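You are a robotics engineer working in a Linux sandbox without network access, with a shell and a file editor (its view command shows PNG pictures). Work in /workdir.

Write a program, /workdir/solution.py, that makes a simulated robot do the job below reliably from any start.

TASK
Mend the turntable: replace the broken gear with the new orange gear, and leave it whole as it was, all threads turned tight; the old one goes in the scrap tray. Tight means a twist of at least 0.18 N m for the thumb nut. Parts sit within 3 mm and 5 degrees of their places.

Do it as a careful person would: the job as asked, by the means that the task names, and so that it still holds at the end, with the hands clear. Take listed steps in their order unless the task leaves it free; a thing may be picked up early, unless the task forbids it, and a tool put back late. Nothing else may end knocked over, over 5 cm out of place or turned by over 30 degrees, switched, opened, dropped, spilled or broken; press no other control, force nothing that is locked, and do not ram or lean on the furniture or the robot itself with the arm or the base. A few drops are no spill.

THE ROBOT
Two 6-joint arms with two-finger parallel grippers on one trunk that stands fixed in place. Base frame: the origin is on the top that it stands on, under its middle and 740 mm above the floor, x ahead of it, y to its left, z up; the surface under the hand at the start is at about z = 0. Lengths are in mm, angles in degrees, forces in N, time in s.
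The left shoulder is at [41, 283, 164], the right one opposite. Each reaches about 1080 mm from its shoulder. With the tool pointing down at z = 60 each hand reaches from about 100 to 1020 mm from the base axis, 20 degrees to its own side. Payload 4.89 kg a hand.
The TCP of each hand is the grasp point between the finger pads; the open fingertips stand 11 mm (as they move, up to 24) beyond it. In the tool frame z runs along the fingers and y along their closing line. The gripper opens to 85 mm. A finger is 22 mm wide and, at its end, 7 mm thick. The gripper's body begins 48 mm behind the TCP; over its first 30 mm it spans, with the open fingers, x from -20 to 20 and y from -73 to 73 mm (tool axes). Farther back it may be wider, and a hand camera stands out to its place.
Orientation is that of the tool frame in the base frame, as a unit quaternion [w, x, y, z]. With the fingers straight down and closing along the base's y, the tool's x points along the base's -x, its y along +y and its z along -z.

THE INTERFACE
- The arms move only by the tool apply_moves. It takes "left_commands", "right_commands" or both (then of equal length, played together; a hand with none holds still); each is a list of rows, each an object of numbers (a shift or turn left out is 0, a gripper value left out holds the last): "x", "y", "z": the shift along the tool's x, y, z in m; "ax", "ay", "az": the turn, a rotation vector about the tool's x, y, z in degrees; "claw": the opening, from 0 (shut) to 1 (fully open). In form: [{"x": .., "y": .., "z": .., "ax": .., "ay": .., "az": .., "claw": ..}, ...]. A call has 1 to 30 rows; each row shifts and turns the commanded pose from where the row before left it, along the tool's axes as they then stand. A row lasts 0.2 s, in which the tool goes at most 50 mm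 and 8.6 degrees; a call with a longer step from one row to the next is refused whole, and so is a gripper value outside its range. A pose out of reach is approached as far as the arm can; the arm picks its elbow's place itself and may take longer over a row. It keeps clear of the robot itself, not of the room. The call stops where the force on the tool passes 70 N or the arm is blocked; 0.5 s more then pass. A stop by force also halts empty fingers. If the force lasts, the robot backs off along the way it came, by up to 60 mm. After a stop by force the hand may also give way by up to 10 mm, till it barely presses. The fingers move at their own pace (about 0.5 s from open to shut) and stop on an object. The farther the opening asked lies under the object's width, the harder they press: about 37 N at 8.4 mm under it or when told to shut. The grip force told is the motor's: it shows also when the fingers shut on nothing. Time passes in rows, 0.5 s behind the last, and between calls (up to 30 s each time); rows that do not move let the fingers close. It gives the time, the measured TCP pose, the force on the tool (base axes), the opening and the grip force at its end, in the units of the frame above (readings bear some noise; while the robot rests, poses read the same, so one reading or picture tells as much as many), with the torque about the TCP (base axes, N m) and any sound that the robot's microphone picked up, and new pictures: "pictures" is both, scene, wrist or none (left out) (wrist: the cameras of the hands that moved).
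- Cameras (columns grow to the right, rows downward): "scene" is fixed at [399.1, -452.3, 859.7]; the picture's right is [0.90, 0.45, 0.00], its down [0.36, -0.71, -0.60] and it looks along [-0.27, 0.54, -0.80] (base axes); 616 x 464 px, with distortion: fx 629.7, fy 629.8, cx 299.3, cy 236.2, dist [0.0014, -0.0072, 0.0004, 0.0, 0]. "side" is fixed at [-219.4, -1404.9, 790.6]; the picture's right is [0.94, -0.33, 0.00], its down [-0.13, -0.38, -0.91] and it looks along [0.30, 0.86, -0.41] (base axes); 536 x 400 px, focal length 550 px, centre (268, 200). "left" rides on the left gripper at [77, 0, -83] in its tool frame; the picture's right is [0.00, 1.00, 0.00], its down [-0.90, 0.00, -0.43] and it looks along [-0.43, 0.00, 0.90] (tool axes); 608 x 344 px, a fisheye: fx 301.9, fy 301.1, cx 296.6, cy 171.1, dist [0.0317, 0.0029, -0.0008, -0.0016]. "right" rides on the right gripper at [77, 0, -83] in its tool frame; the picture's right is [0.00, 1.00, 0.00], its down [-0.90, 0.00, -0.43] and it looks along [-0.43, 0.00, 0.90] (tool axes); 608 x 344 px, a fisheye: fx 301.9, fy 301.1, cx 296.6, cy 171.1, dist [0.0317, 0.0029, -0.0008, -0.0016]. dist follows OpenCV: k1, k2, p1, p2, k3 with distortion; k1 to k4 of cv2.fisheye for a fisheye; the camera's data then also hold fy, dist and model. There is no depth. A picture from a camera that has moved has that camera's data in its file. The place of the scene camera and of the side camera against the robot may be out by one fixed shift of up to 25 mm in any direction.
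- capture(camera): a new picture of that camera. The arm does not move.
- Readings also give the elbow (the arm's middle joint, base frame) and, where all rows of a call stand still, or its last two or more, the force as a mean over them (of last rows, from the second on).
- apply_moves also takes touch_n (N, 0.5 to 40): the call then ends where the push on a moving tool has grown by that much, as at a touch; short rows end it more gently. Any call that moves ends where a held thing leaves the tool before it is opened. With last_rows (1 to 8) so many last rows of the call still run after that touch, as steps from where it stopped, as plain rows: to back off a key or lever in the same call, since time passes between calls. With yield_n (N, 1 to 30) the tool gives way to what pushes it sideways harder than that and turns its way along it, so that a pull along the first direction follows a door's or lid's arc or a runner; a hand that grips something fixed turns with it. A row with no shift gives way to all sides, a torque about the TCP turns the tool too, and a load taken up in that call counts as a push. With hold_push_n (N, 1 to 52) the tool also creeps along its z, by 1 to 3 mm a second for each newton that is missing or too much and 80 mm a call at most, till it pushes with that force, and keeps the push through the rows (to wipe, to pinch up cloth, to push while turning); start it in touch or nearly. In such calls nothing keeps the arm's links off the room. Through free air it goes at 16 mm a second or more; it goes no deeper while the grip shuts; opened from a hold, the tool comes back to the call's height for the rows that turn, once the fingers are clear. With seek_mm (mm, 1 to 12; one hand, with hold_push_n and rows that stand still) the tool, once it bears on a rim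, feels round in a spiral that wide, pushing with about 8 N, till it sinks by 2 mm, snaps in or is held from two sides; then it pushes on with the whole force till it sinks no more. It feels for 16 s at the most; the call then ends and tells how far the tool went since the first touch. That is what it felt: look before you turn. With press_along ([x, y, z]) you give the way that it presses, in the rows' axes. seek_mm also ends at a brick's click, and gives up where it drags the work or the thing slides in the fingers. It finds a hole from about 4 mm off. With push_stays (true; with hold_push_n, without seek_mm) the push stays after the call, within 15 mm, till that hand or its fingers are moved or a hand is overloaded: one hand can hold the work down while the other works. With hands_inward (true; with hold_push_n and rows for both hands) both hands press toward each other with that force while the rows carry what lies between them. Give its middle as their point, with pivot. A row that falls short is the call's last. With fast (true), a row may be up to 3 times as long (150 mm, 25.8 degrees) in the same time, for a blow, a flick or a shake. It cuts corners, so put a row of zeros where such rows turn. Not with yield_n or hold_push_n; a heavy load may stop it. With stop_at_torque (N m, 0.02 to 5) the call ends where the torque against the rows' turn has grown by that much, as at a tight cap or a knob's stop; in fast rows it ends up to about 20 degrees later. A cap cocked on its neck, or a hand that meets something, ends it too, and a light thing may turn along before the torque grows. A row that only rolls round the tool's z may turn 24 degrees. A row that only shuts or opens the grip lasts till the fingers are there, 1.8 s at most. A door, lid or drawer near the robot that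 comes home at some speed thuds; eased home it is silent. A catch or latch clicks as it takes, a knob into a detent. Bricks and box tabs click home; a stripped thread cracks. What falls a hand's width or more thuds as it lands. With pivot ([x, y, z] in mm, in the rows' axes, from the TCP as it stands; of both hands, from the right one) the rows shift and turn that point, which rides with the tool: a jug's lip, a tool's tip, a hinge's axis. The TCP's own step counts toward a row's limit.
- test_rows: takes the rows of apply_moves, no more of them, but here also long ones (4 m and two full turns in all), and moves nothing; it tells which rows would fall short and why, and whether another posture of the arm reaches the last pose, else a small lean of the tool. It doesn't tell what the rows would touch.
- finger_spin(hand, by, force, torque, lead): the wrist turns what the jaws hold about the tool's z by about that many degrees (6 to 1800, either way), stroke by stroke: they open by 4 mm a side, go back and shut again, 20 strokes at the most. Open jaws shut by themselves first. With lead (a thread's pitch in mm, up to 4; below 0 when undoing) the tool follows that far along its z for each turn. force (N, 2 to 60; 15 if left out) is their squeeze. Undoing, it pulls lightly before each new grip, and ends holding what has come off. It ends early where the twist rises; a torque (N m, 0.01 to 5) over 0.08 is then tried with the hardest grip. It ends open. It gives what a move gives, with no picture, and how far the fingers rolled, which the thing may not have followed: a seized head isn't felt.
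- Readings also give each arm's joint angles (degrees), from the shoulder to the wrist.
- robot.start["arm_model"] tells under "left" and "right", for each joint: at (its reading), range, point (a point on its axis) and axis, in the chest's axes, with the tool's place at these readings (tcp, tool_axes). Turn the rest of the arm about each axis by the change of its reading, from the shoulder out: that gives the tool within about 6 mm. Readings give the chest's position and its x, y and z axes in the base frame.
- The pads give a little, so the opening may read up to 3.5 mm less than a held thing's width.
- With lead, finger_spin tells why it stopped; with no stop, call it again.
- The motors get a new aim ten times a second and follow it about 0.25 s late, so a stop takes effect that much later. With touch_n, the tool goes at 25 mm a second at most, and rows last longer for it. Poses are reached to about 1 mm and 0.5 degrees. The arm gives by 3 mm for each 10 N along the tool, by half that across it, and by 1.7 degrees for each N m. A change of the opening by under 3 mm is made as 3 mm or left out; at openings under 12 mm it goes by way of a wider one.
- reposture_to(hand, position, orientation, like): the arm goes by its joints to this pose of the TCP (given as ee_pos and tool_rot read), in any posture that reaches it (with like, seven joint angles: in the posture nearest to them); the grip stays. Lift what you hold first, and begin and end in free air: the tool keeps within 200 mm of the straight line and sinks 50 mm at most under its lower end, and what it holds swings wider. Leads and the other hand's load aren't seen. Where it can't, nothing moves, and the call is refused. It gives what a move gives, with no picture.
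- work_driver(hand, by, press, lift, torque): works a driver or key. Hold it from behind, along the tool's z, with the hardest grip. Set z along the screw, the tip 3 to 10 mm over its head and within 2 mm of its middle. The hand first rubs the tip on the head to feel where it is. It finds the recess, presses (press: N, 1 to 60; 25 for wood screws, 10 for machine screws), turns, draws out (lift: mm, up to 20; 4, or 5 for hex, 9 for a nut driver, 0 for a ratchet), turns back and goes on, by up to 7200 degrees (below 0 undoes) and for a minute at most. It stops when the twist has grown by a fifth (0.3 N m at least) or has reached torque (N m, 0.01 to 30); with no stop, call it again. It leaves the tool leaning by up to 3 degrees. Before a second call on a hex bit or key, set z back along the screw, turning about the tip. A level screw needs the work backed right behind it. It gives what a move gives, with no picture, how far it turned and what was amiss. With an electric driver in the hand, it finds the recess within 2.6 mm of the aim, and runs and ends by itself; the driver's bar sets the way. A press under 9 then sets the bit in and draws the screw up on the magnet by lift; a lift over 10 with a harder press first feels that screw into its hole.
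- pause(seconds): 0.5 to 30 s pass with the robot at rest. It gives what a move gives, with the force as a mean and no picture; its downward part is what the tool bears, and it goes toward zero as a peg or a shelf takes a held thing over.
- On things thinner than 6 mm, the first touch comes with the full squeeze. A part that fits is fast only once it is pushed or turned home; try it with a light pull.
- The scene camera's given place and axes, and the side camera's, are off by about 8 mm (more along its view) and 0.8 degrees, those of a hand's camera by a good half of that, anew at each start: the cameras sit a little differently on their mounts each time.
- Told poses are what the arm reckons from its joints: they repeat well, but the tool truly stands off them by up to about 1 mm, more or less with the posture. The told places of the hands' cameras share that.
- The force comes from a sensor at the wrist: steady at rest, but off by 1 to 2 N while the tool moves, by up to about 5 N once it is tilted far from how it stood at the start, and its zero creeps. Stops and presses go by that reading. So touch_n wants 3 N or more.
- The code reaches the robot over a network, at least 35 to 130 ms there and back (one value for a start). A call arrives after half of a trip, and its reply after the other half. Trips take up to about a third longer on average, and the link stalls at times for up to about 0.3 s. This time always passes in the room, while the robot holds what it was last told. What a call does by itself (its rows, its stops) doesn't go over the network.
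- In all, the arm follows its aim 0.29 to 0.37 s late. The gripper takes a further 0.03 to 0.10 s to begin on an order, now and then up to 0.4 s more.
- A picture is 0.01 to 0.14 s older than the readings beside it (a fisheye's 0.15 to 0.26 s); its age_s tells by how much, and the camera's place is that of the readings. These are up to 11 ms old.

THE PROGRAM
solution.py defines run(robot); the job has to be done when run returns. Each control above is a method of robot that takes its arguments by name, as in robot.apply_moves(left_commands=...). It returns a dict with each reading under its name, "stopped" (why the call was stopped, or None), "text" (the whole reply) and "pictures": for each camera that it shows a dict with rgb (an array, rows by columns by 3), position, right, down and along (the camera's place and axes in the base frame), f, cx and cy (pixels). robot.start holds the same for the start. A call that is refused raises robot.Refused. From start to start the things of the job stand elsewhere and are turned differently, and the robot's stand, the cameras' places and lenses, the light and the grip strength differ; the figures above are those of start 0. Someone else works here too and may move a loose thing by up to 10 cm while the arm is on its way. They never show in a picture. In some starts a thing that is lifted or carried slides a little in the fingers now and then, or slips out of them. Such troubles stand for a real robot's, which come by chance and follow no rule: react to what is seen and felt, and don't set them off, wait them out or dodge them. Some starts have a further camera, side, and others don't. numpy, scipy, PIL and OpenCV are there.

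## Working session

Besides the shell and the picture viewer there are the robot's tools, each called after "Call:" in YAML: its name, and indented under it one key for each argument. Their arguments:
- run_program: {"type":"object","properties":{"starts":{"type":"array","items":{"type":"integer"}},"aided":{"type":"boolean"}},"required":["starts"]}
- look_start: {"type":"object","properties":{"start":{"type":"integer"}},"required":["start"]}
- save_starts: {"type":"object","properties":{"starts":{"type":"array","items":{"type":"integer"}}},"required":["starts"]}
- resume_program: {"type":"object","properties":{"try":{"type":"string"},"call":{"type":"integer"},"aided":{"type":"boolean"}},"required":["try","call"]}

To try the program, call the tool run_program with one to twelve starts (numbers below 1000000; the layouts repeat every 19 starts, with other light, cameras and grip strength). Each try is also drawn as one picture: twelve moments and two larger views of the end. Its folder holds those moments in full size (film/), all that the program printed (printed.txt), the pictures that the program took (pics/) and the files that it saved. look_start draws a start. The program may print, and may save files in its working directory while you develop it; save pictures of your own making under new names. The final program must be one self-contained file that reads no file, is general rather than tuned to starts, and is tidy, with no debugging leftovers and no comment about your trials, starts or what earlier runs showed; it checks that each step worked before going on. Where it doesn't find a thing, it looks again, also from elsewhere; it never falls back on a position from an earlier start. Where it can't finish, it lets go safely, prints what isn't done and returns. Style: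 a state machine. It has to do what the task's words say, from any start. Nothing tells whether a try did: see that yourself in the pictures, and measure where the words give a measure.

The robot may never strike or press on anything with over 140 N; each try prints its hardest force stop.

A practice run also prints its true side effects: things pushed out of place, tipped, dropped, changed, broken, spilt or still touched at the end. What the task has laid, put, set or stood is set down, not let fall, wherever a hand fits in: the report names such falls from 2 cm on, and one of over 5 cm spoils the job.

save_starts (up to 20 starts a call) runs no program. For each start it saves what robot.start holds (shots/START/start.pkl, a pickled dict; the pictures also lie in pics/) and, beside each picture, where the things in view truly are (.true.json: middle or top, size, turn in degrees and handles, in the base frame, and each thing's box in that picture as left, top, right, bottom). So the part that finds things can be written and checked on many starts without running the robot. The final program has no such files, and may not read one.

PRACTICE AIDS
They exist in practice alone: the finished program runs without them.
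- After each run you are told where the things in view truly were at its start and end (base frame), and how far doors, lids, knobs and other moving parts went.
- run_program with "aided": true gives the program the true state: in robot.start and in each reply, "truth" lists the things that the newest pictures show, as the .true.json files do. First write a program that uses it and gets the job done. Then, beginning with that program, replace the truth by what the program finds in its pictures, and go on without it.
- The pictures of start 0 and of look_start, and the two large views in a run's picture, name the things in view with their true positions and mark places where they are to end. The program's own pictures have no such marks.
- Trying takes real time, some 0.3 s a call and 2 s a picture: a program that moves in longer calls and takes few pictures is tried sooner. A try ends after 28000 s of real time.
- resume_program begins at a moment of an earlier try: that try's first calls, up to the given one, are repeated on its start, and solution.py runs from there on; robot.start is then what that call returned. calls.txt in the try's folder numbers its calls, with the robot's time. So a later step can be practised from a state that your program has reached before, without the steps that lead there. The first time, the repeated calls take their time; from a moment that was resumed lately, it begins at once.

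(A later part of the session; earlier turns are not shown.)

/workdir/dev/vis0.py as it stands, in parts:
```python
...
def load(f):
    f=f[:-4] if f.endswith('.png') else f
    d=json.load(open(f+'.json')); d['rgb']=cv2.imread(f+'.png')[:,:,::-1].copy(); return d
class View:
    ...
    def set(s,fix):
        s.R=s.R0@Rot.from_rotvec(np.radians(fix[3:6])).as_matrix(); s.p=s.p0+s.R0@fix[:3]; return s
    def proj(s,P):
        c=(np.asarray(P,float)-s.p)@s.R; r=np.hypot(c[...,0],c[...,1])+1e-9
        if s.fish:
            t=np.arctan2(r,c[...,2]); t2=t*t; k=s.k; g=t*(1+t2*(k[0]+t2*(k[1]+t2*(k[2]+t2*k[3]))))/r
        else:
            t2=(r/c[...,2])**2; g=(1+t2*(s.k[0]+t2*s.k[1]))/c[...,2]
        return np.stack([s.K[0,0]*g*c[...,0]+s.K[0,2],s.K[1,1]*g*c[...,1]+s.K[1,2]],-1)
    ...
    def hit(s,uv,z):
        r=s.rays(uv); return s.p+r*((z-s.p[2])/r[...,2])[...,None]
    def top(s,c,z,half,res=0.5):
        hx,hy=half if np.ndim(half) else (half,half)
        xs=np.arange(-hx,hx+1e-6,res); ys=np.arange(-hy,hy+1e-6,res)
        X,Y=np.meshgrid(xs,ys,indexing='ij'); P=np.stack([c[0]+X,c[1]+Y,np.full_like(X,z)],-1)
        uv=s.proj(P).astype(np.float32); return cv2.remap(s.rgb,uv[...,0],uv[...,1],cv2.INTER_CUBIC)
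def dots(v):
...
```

View /workdir/pics/v.png

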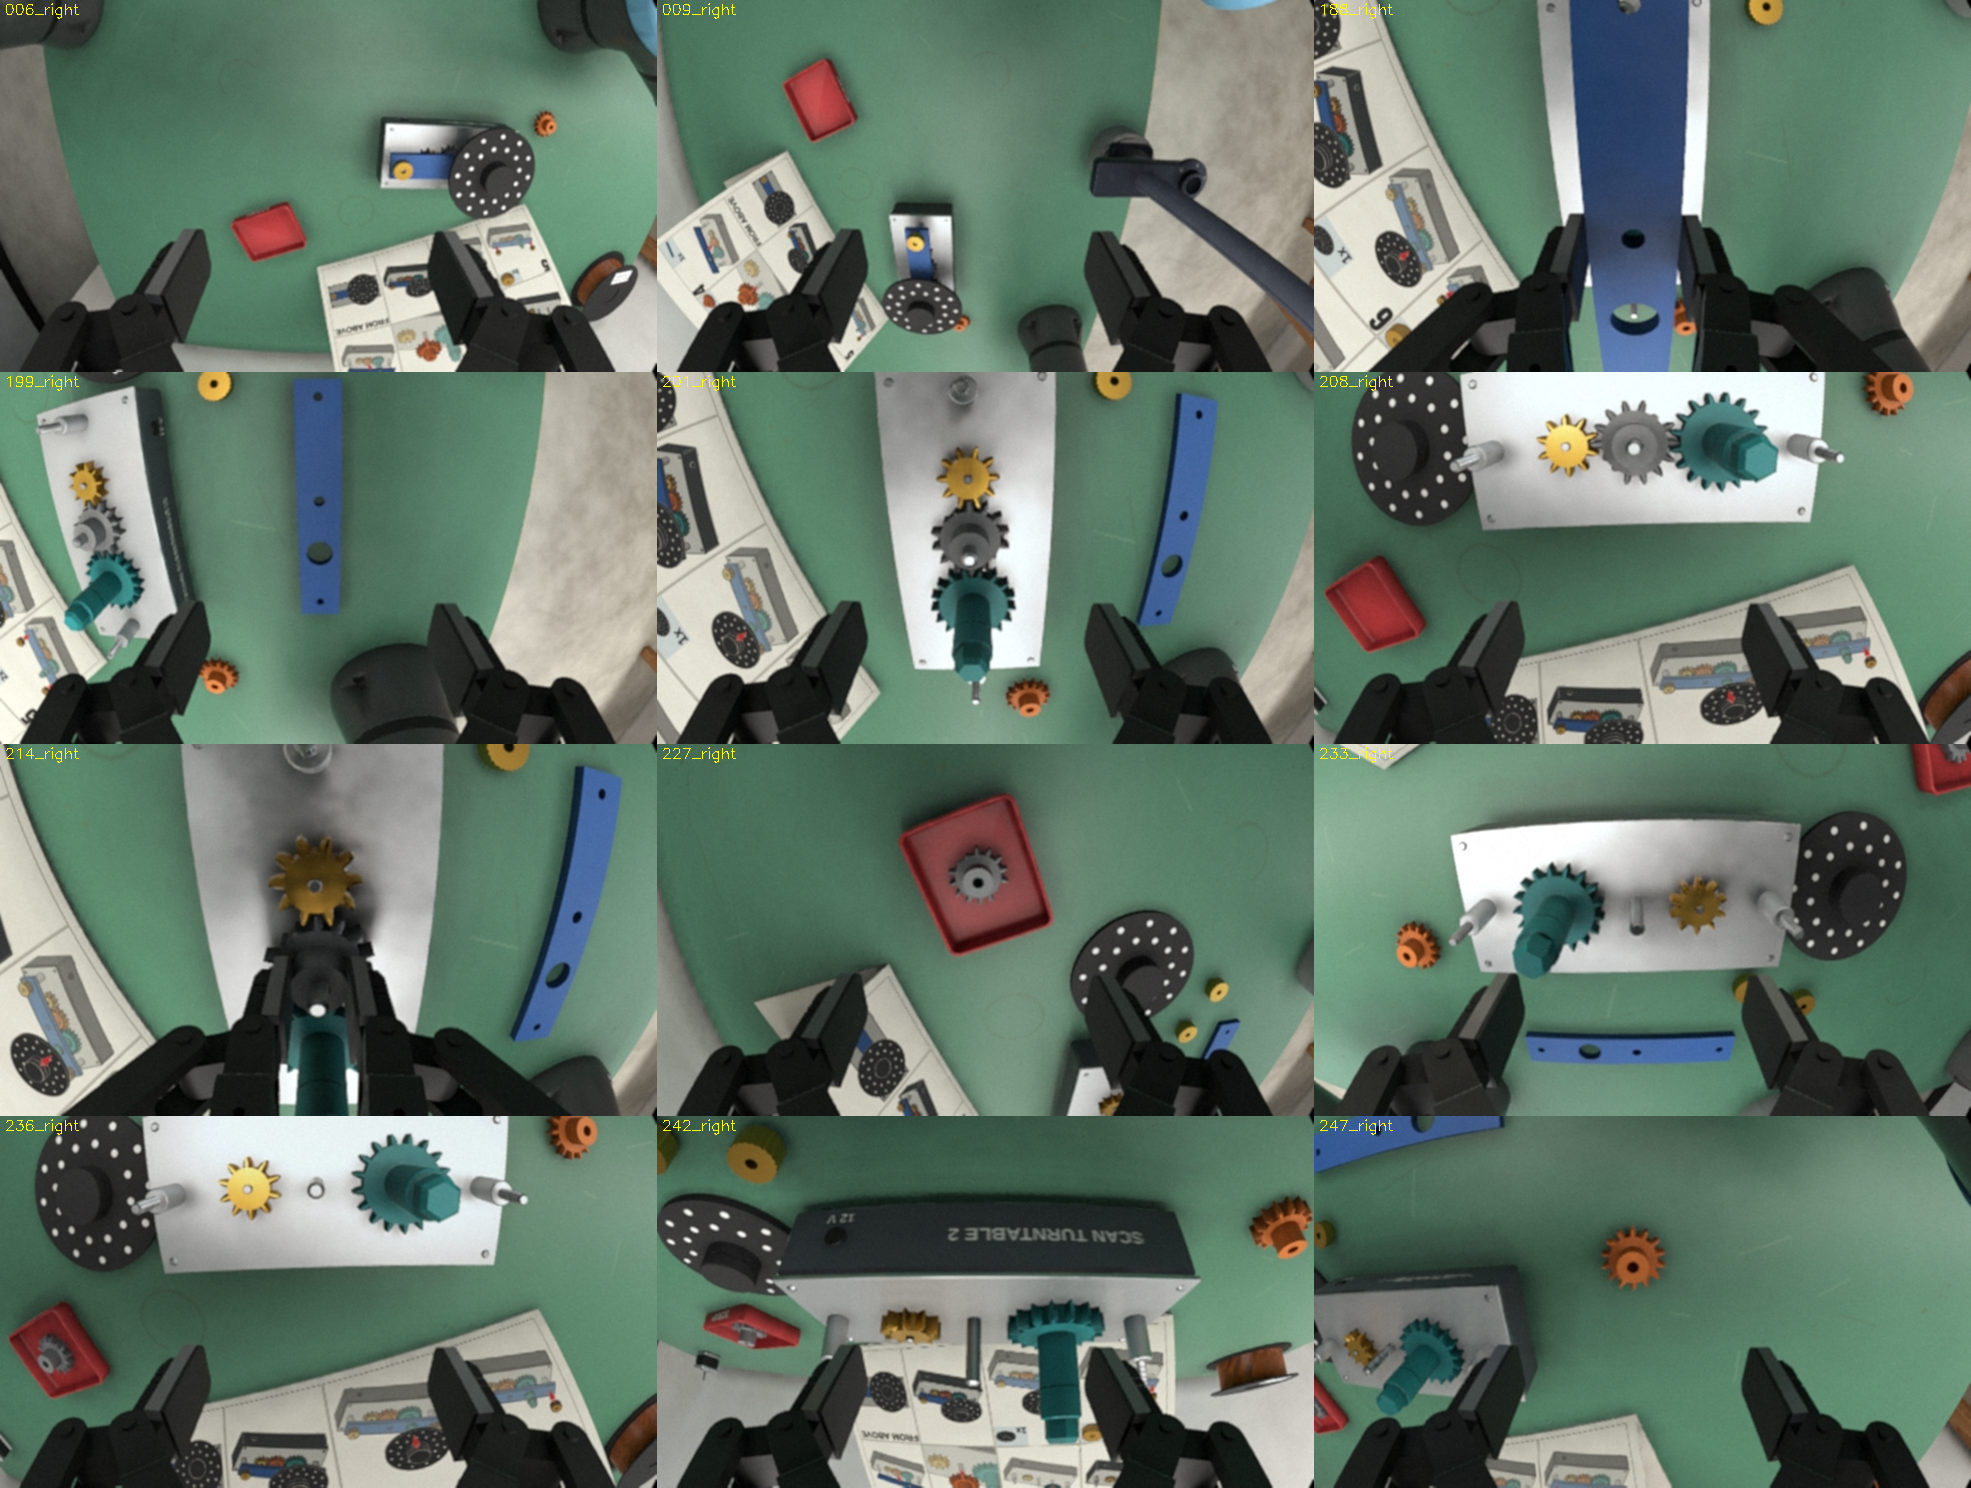

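```bash
cd /workdir/dev; cat > g1.py <<'EOF'
from vis0 import *
fix=np.array([0.01, 4.77, -0.98, -0.11, 0.2, -0.58]); R='../runs/006_start10/pics/'
def grid(im,res,half):
    im=im[:,:,::-1].copy(); hx,hy=half
    for k in range(-int(hy//10)*10,int(hy)+1,10):
        x=int(round((k+hy)/res)); cv2.line(im,(x,0),(x,8),(0,0,255),1)
        if k%20==0: cv2.putText(im,str(k),(x-8,20),0,0.35,(0,0,255),1)
    for k in range(-int(hx//10)*10,int(hx)+1,10):
        y=int(round((k+hx)/res)); cv2.line(im,(0,y),(8,y),(0,0,255),1); cv2.putText(im,str(k),(10,y+3),0,0.35,(0,0,255),1)
    return im
o=[]
for f,c,z,h in (('208',(324,199),61,(32,115)),('236',(324,199),61,(32,115)),('197',(151,196),9,(24,115))):
    o.append(grid(View(load(R+f+'_right'),fix).top(c,z,h,0.15),0.15,h))
row=[grid(View(load(R+f+'_right'),fix).top(c,z,(28,28),0.15),0.15,(28,28)) for f,c,z in (('247',(266.4,393),11),('247',(266.4,393),26),('227',(480,-88),15),('236',(323,239),120))]
row=np.hstack(row); o.append(cv2.copyMakeBorder(row,0,0,0,o[0].shape[1]-row.shape[1],0))
cv2.imwrite('../pics/v.png',np.vstack(o))
EOF
python3 g1.py
```

```text
(no output)
```

View /workdir/pics/v.png

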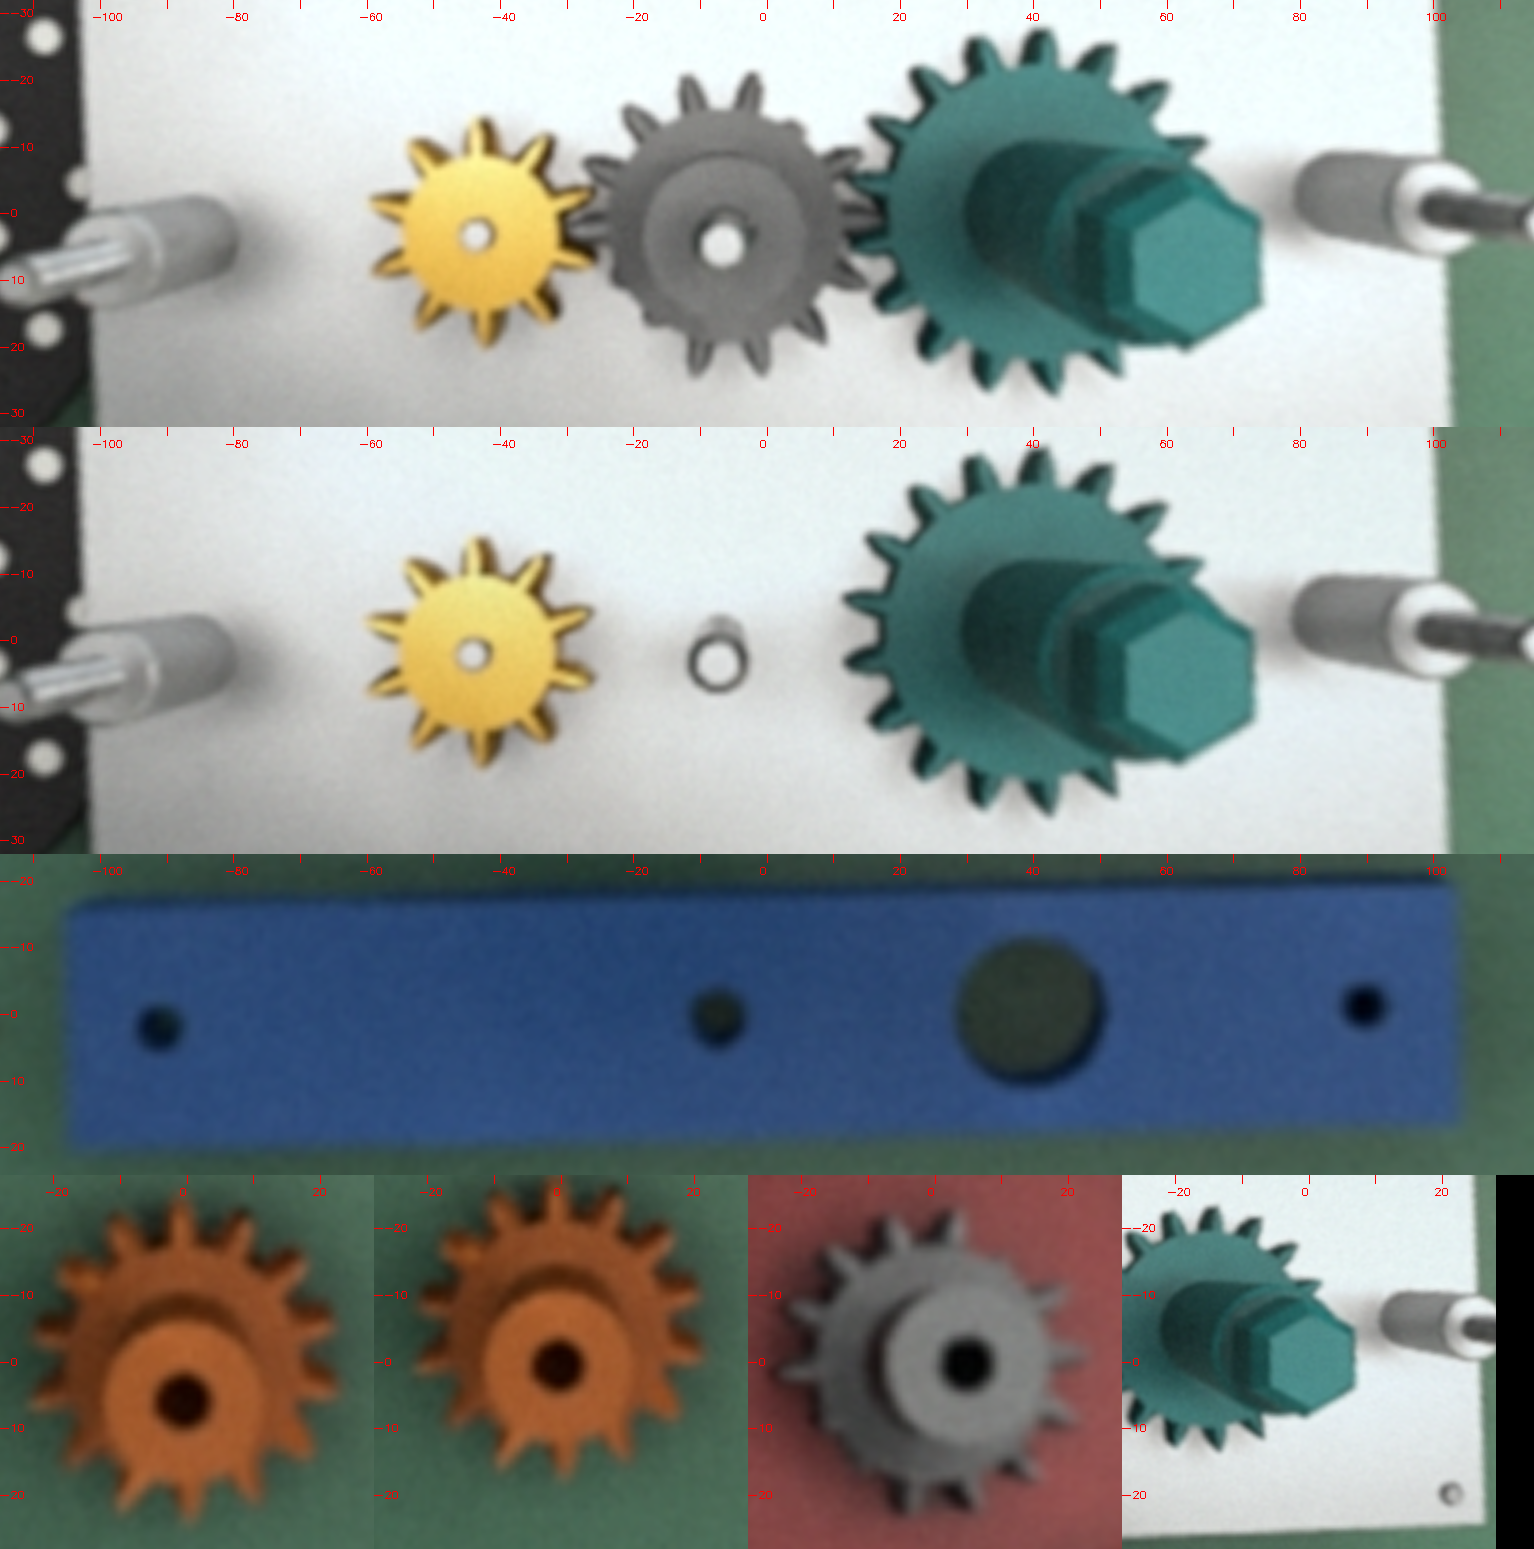

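```bash
cd /workdir/dev; cat > g2.py <<'EOF'
from vis0 import *
from scipy.ndimage import gaussian_filter1d
CAL={'10':([0.01, 4.77, -0.98, -0.11, 0.2, -0.58],(324.3,199.2,91.5)),'12':([-0.99, 1.44, 5.01, -0.31, 0.07, 0.58],(317.3,1.3,89)),'13':([-0.27, -0.54, 6.92, -0.26, -0.35, -0.03],(321.5,101.5,90))}
def edges(v,P,N,rng,step=0.15):
    s=np.arange(-rng,rng+1e-6,step); Q=P[:,None,:]+s[None,:,None]*N[:,None,:]
    uv=v.proj(Q).astype(np.float32); ok=(uv[...,0].min(1)>2)&(uv[...,0].max(1)<605)&(uv[...,1].min(1)>2)&(uv[...,1].max(1)<341)
    im=cv2.remap(v.rgb.astype(np.float32),uv[...,0],uv[...,1],cv2.INTER_CUBIC)
    g=np.linalg.norm(gaussian_filter1d(im,0.4/step,axis=1,order=1,mode='nearest'),axis=2)/step
    k=g[:,1:-1].argmax(1)+1; i=np.arange(len(k)); a,b,c=g[i,k-1],g[i,k],g[i,k+1]
    off=s[k]+step*np.clip(0.5*(a-c)/(a-2*b+c-1e-9),-1,1)
    return v.proj(P+off[:,None]*N),ok&(b>12)&(abs(off)<rng-0.4)
def frame(x):
    a=np.radians(x[2]); return np.array([x[0],x[1],0]),np.array([np.cos(a),np.sin(a),0]),np.array([-np.sin(a),np.cos(a),0])
for run,(fix,x0) in CAL.items():
    fs=sorted(glob.glob(f'../runs/006_start{run}/pics/*right.png'))[-9:-3]
    vs=[View(load(f),np.array(fix)) for f in fs]
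    x=np.array([*x0,49,107.5,50]); obs=[]
    c,U,V=frame(x)
    for v in vs:
        loc=np.array([(v.p-c)@U,(v.p-c)@V])
        for ax,sg in ((0,1),(0,-1),(1,1),(1,-1)):
            if loc[ax]*sg>x[4+ax]-3: continue
            t=np.linspace(-0.9,0.9,30); A,B=(U,V) if ax==0 else (V,U)
            P=c+A*sg*x[4+ax]+t[:,None]*B*x[5-ax]+[0,0,x[3]]
            uv,ok=edges(v,P,np.tile(A*sg,(30,1)),3); obs.append((v,ax,sg,uv[ok]))
    def res(x):
        c,U,V=frame(x); return np.concatenate([((v.hit(uv,x[3])-c)@(U,V)[ax])*sg-x[4+ax] for v,ax,sg,uv in obs])
    r=least_squares(res,x,loss='cauchy',f_scale=0.2); x=r.x; print(run,'plate',x.round(2),np.median(abs(r.fun)).round(2))
    k=0;l={}
    for v,ax,sg,uv in obs: l.setdefault(vs.index(v),[]).append((ax,sg,np.median(r.fun[k:k+len(uv)]).round(2).item())); k+=len(uv)
    print(l)
    c,U,V=frame(x)
    for name,u,z,rad in (('pin',-7,87,2.9),('pinion',-43.5,62,2.5),('stud',90,98,2),('stud',-90,98,2),('post',90,77,6),('post',-90,77,6),('hex',40,120,7)):
        y=np.array([u,0,z,rad]); 
        for rng in (1.6,1.0):
            obs=[]; a=np.linspace(0,2*np.pi,36,endpoint=False); N=np.cos(a)[:,None]*U+np.sin(a)[:,None]*V
            for v in vs:
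                uv,ok=edges(v,c+y[0]*U+y[1]*V+[0,0,y[2]]+y[3]*N,N,rng); 
                if ok.sum()>12: obs.append((v,uv[ok]))
            f=lambda y:np.concatenate([np.linalg.norm((v.hit(uv,y[2])-c-y[0]*U-y[1]*V)[:,:2],axis=1)-y[3] for v,uv in obs])
            r=least_squares(f,y,loss='cauchy',f_scale=0.2); y=r.x
        print('  ',name,y.round(2),np.median(abs(r.fun)).round(2),len(obs))
EOF
python3 g2.py
```

```text
10 plate [324.12 198.78  92.09  51.02 107.41  49.82] 0.18
{0: [(0, 1, -0.08), (0, -1, nan), (1, 1, -0.12), (1, -1, -0.11)], 1: [(0, 1, -0.2), (0, -1, 0.13), (1, -1, 0.06)], 2: [(0, 1, 0.42), (0, -1, -0.46), (1, 1, 0.62)], 3: [(0, 1, -0.18), (0, -1, 0.2), (1, 1, nan), (1, -1, 0.05)], 4: [(0, 1, 0.03), (0, -1, -0.07), (1, -1, -0.01)], 5: [(0, 1, 0.12), (0, -1, -0.37), (1, -1, 0.01)]}
   pin [-6.76  0.6  87.63  3.42] 0.23 6
   pinion [-42.98  -0.53  62.92   2.24] 0.21 6
   stud [89.96 -0.12 99.4   1.96] 0.11 6
   stud [-90.13  -0.4   97.88   2.64] 0.2 6
   post [89.95 -0.11 78.64  6.26] 0.18 6
   post [-90.02   0.1   77.28   7.04] 0.19 6
   hex [4.0140e+01 5.0000e-02 1.2135e+02 6.5300e+00] 0.21 6
12 plate [317.74   1.58  88.26  51.11 107.21  49.79] 0.26
{0: [(0, 1, -0.08), (0, -1, nan), (1, 1, -0.07), (1, -1, -0.07)], 1: [(0, 1, 0.36), (0, -1, 0.03), (1, -1, -0.16)], 2: [(0, 1, -0.11), (0, -1, 0.18), (1, 1, 0.72)], 3: [(0, 1, 0.77), (0, -1, -0.23), (1, 1, nan), (1, -1, 0.32)], 4: [(0, 1, -2.38), (0, -1, 0.16), (1, -1, 0.83)], 5: [(0, 1, -0.25), (0, -1, -0.03), (1, -1, -0.89)]}
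   pin [-6.32  0.16 88.1   3.31] 0.18 6
   pinion [-43.24   0.12  63.86   2.01] 0.19 6
   stud [90.14 -0.44 98.05  2.27] 0.24 6
   stud [-90.7   -0.33  97.29   2.44] 0.26 6
   post [89.88  0.28 78.5   6.05] 0.21 5
   post [-8.994e+01 -6.000e-02  7.804e+01  6.140e+00] 0.25 6
   hex [ 39.73  -0.28 120.08   8.05] 0.25 5
13 plate [321.25 101.4   89.71  50.51 107.16  49.7 ] 0.2
{0: [(0, 1, 0.5), (0, -1, nan), (1, 1, -0.12), (1, -1, -0.02)], 1: [(0, 1, -0.12), (0, -1, 0.21), (1, -1, 0.27)], 2: [(0, 1, -0.25), (0, -1, 0.06), (1, 1, 0.53)], 3: [(0, 1, 0.02), (0, -1, -0.43), (1, 1, nan), (1, -1, -0.07)], 4: [(0, 1, 0.06), (0, -1, 0.11), (1, -1, 0.75)], 5: [(0, 1, 0.09), (0, -1, -0.16), (1, -1, -0.21)]}
   pin [-6.8   0.15 87.23  3.89] 0.16 6
   pinion [-4.318e+01  6.000e-02  6.385e+01  2.370e+00] 0.25 6
   stud [ 8.963e+01 -4.000e-02  9.908e+01  1.980e+00] 0.12 6
   stud [-8.945e+01 -1.000e-02  9.888e+01  2.020e+00] 0.14 6
   post [89.88 -0.13 78.02  6.25] 0.12 5
   post [-90.11  -0.11  77.75   6.26] 0.29 6
   hex [ 3.9780e+01 -8.0000e-02  1.2091e+02  6.4000e+00] 0.22 6
numpy/_core/fromnumeric.py:3860: RuntimeWarning: Mean of empty slice.
  return _methods._mean(a, axis=axis, dtype=dtype,
numpy/_core/_methods.py:144: RuntimeWarning: invalid value encountered in scalar divide
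  ret = ret.dtype.type(ret / rcount)
```

```bash
cd /workdir/dev; python3 -c "
import pickle
for s in range(19):
    d=pickle.load(open(f'../shots/{s}/start.pkl','rb'))['pictures']['right']; print(s,d['f'],d['fy'],d['cx'],d['cy'],d['dist'],end=' | ') if s<4 else 0
"; echo; cat > cal1.py <<'EOF'
from vis0 import *
for run,P in (('10',(320,240)),('13',(320,140)),('12',(320,40))):
    fs=sorted(glob.glob(f'../runs/006_start{run}/pics/*right.png'))[1:9]
    vs=[View(load(f)) for f in fs]
    D=[dots(v) for v in vs]
    def model(x):
        a=np.radians(np.arange(12)*30+x[2]); b=a+np.radians(15)
        return np.vstack([np.c_[x[0]+x[4]*np.cos(a),x[1]+x[4]*np.sin(a),np.full(12,x[3])],np.c_[x[0]+x[5]*np.cos(b),x[1]+x[5]*np.sin(b),np.full(12,x[3])]])
    x=np.array([*P,0,114.5,57,40,0,0,0,0,0,0,0,0,0.,0])
    obs=[]
    for v,d in zip(vs,D):
        w=v.hit(d[:,:2],115); M=model(x)
        dist=np.linalg.norm(w[:,None,:2]-M[None,:,:2],axis=2); j=dist.argmin(1); ok=dist.min(1)<10.5
        obs.append((d[ok,:2],j[ok]))
    for intr in (0,1):
      def res(x):
        M=model(x); o=[]
        for v,(uv,j) in zip(vs,obs):
            p=v.set(x[6:12]).proj(M[j]); c=v.K[:2,2]
            if intr: p=(p-c)*(1+x[12]/100+x[15]/100*(((p-c)/302)**2).sum(1,keepdims=True))+c+x[13:15]
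            o.append((p-uv).ravel())
        return np.concatenate(o)
      r=least_squares(res,x,loss='soft_l1',f_scale=0.3)
      print(run,np.round(r.x,2).tolist(),'med',np.median(abs(r.fun)).round(3),len(r.fun)//2)
      k=0;l=[]
      for uv,j in obs:
        e=r.fun[k:k+2*len(j)].reshape(-1,2);k+=2*len(j); l.append((len(j),*np.median(e,0).round(2).tolist(),np.median(abs(e-np.median(e,0))).round(2).item()))
      print('    ',l)
EOF
python3 cal1.py 2>/dev/null
```

```text
0 301.9 301.1 296.6 171.1 [ 0.0317  0.0029 -0.0008 -0.0016] | 1 301.9 301.1 296.6 171.1 [ 0.0317  0.0029 -0.0008 -0.0016] | 2 301.9 301.1 296.6 171.1 [ 0.0317  0.0029 -0.0008 -0.0016] | 3 301.9 301.1 296.6 171.1 [ 0.0317  0.0029 -0.0008 -0.0016] | 
10 [321.39, 239.93, -0.48, 115.01, 57.22, 40.26, -0.23, 5.5, -1.68, 0.16, 0.27, -0.11, 0.0, 0.0, 0.0, 0.0] med 0.135 178
     [(24, 0.1, 0.03, 0.07), (8, -5.16, -4.89, 0.31), (24, 0.08, 0.13, 0.08), (24, -0.57, 0.08, 0.12), (26, 0.29, -0.32, 0.12), (24, -0.0, 0.1, 0.05), (24, -0.04, 0.05, 0.08), (24, -0.02, -0.17, 0.06)]
10 [321.39, 239.94, -0.46, 114.79, 57.35, 40.34, 0.08, 5.26, -1.89, 0.06, 1.29, -0.13, 0.06, 5.83, 0.3, -0.34] med 0.136 178
     [(24, 0.09, 0.04, 0.06), (8, -4.6, -5.03, 0.39), (24, 0.06, 0.13, 0.08), (24, -0.52, 0.14, 0.12), (26, 0.23, -0.32, 0.13), (24, 0.04, 0.13, 0.07), (24, -0.04, 0.08, 0.1), (24, 0.01, -0.16, 0.08)]
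13 [320.57, 140.68, -0.08, 114.05, 57.3, 40.32, -0.73, -0.74, 6.32, -0.25, -0.19, -0.18, 0.0, 0.0, 0.0, 0.0] med 0.088 191
     [(24, 0.07, -0.08, 0.05), (23, -0.02, 0.04, 0.04), (24, -0.06, 0.0, 0.06), (24, 0.1, 0.1, 0.06), (24, 0.03, -0.04, 0.07), (24, -0.22, 0.08, 0.07), (24, -0.02, -0.18, 0.06), (24, 0.1, 0.16, 0.06)]
13 [320.57, 140.68, -0.09, 114.17, 57.24, 40.28, -0.73, -0.63, 6.73, -0.08, -0.5, -0.18, -0.2, -1.59, -0.76, 0.13] med 0.086 191
     [(24, 0.06, -0.08, 0.05), (23, -0.0, 0.02, 0.04), (24, -0.05, 0.01, 0.05), (24, 0.08, 0.11, 0.06), (24, 0.0, -0.03, 0.1), (24, -0.22, 0.07, 0.08), (24, 0.0, -0.19, 0.05), (24, 0.1, 0.16, 0.05)]
12 [320.08, 41.34, -0.38, 115.17, 57.25, 40.29, -1.16, 0.77, 4.62, -0.46, 0.13, 0.47, 0.0, 0.0, 0.0, 0.0] med 0.09 192
     [(24, -0.01, -0.02, 0.05), (24, 0.04, 0.04, 0.04), (24, -0.01, -0.06, 0.07), (24, 0.12, 0.04, 0.12), (24, -0.11, 0.18, 0.09), (24, 0.0, -0.01, 0.05), (24, -0.25, -0.16, 0.07), (24, 0.19, -0.02, 0.06)]
12 [320.08, 41.34, -0.41, 115.15, 57.26, 40.29, -1.19, 0.76, 4.56, 0.09, -0.63, 0.5, 0.05, -4.04, -2.86, -0.14] med 0.083 192
     [(24, -0.03, -0.04, 0.05), (24, 0.03, 0.05, 0.05), (24, 0.02, -0.04, 0.06), (24, 0.11, 0.03, 0.11), (24, -0.07, 0.19, 0.06), (24, -0.01, 0.02, 0.05), (24, -0.25, -0.18, 0.05), (24, 0.18, -0.01, 0.04)]
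```

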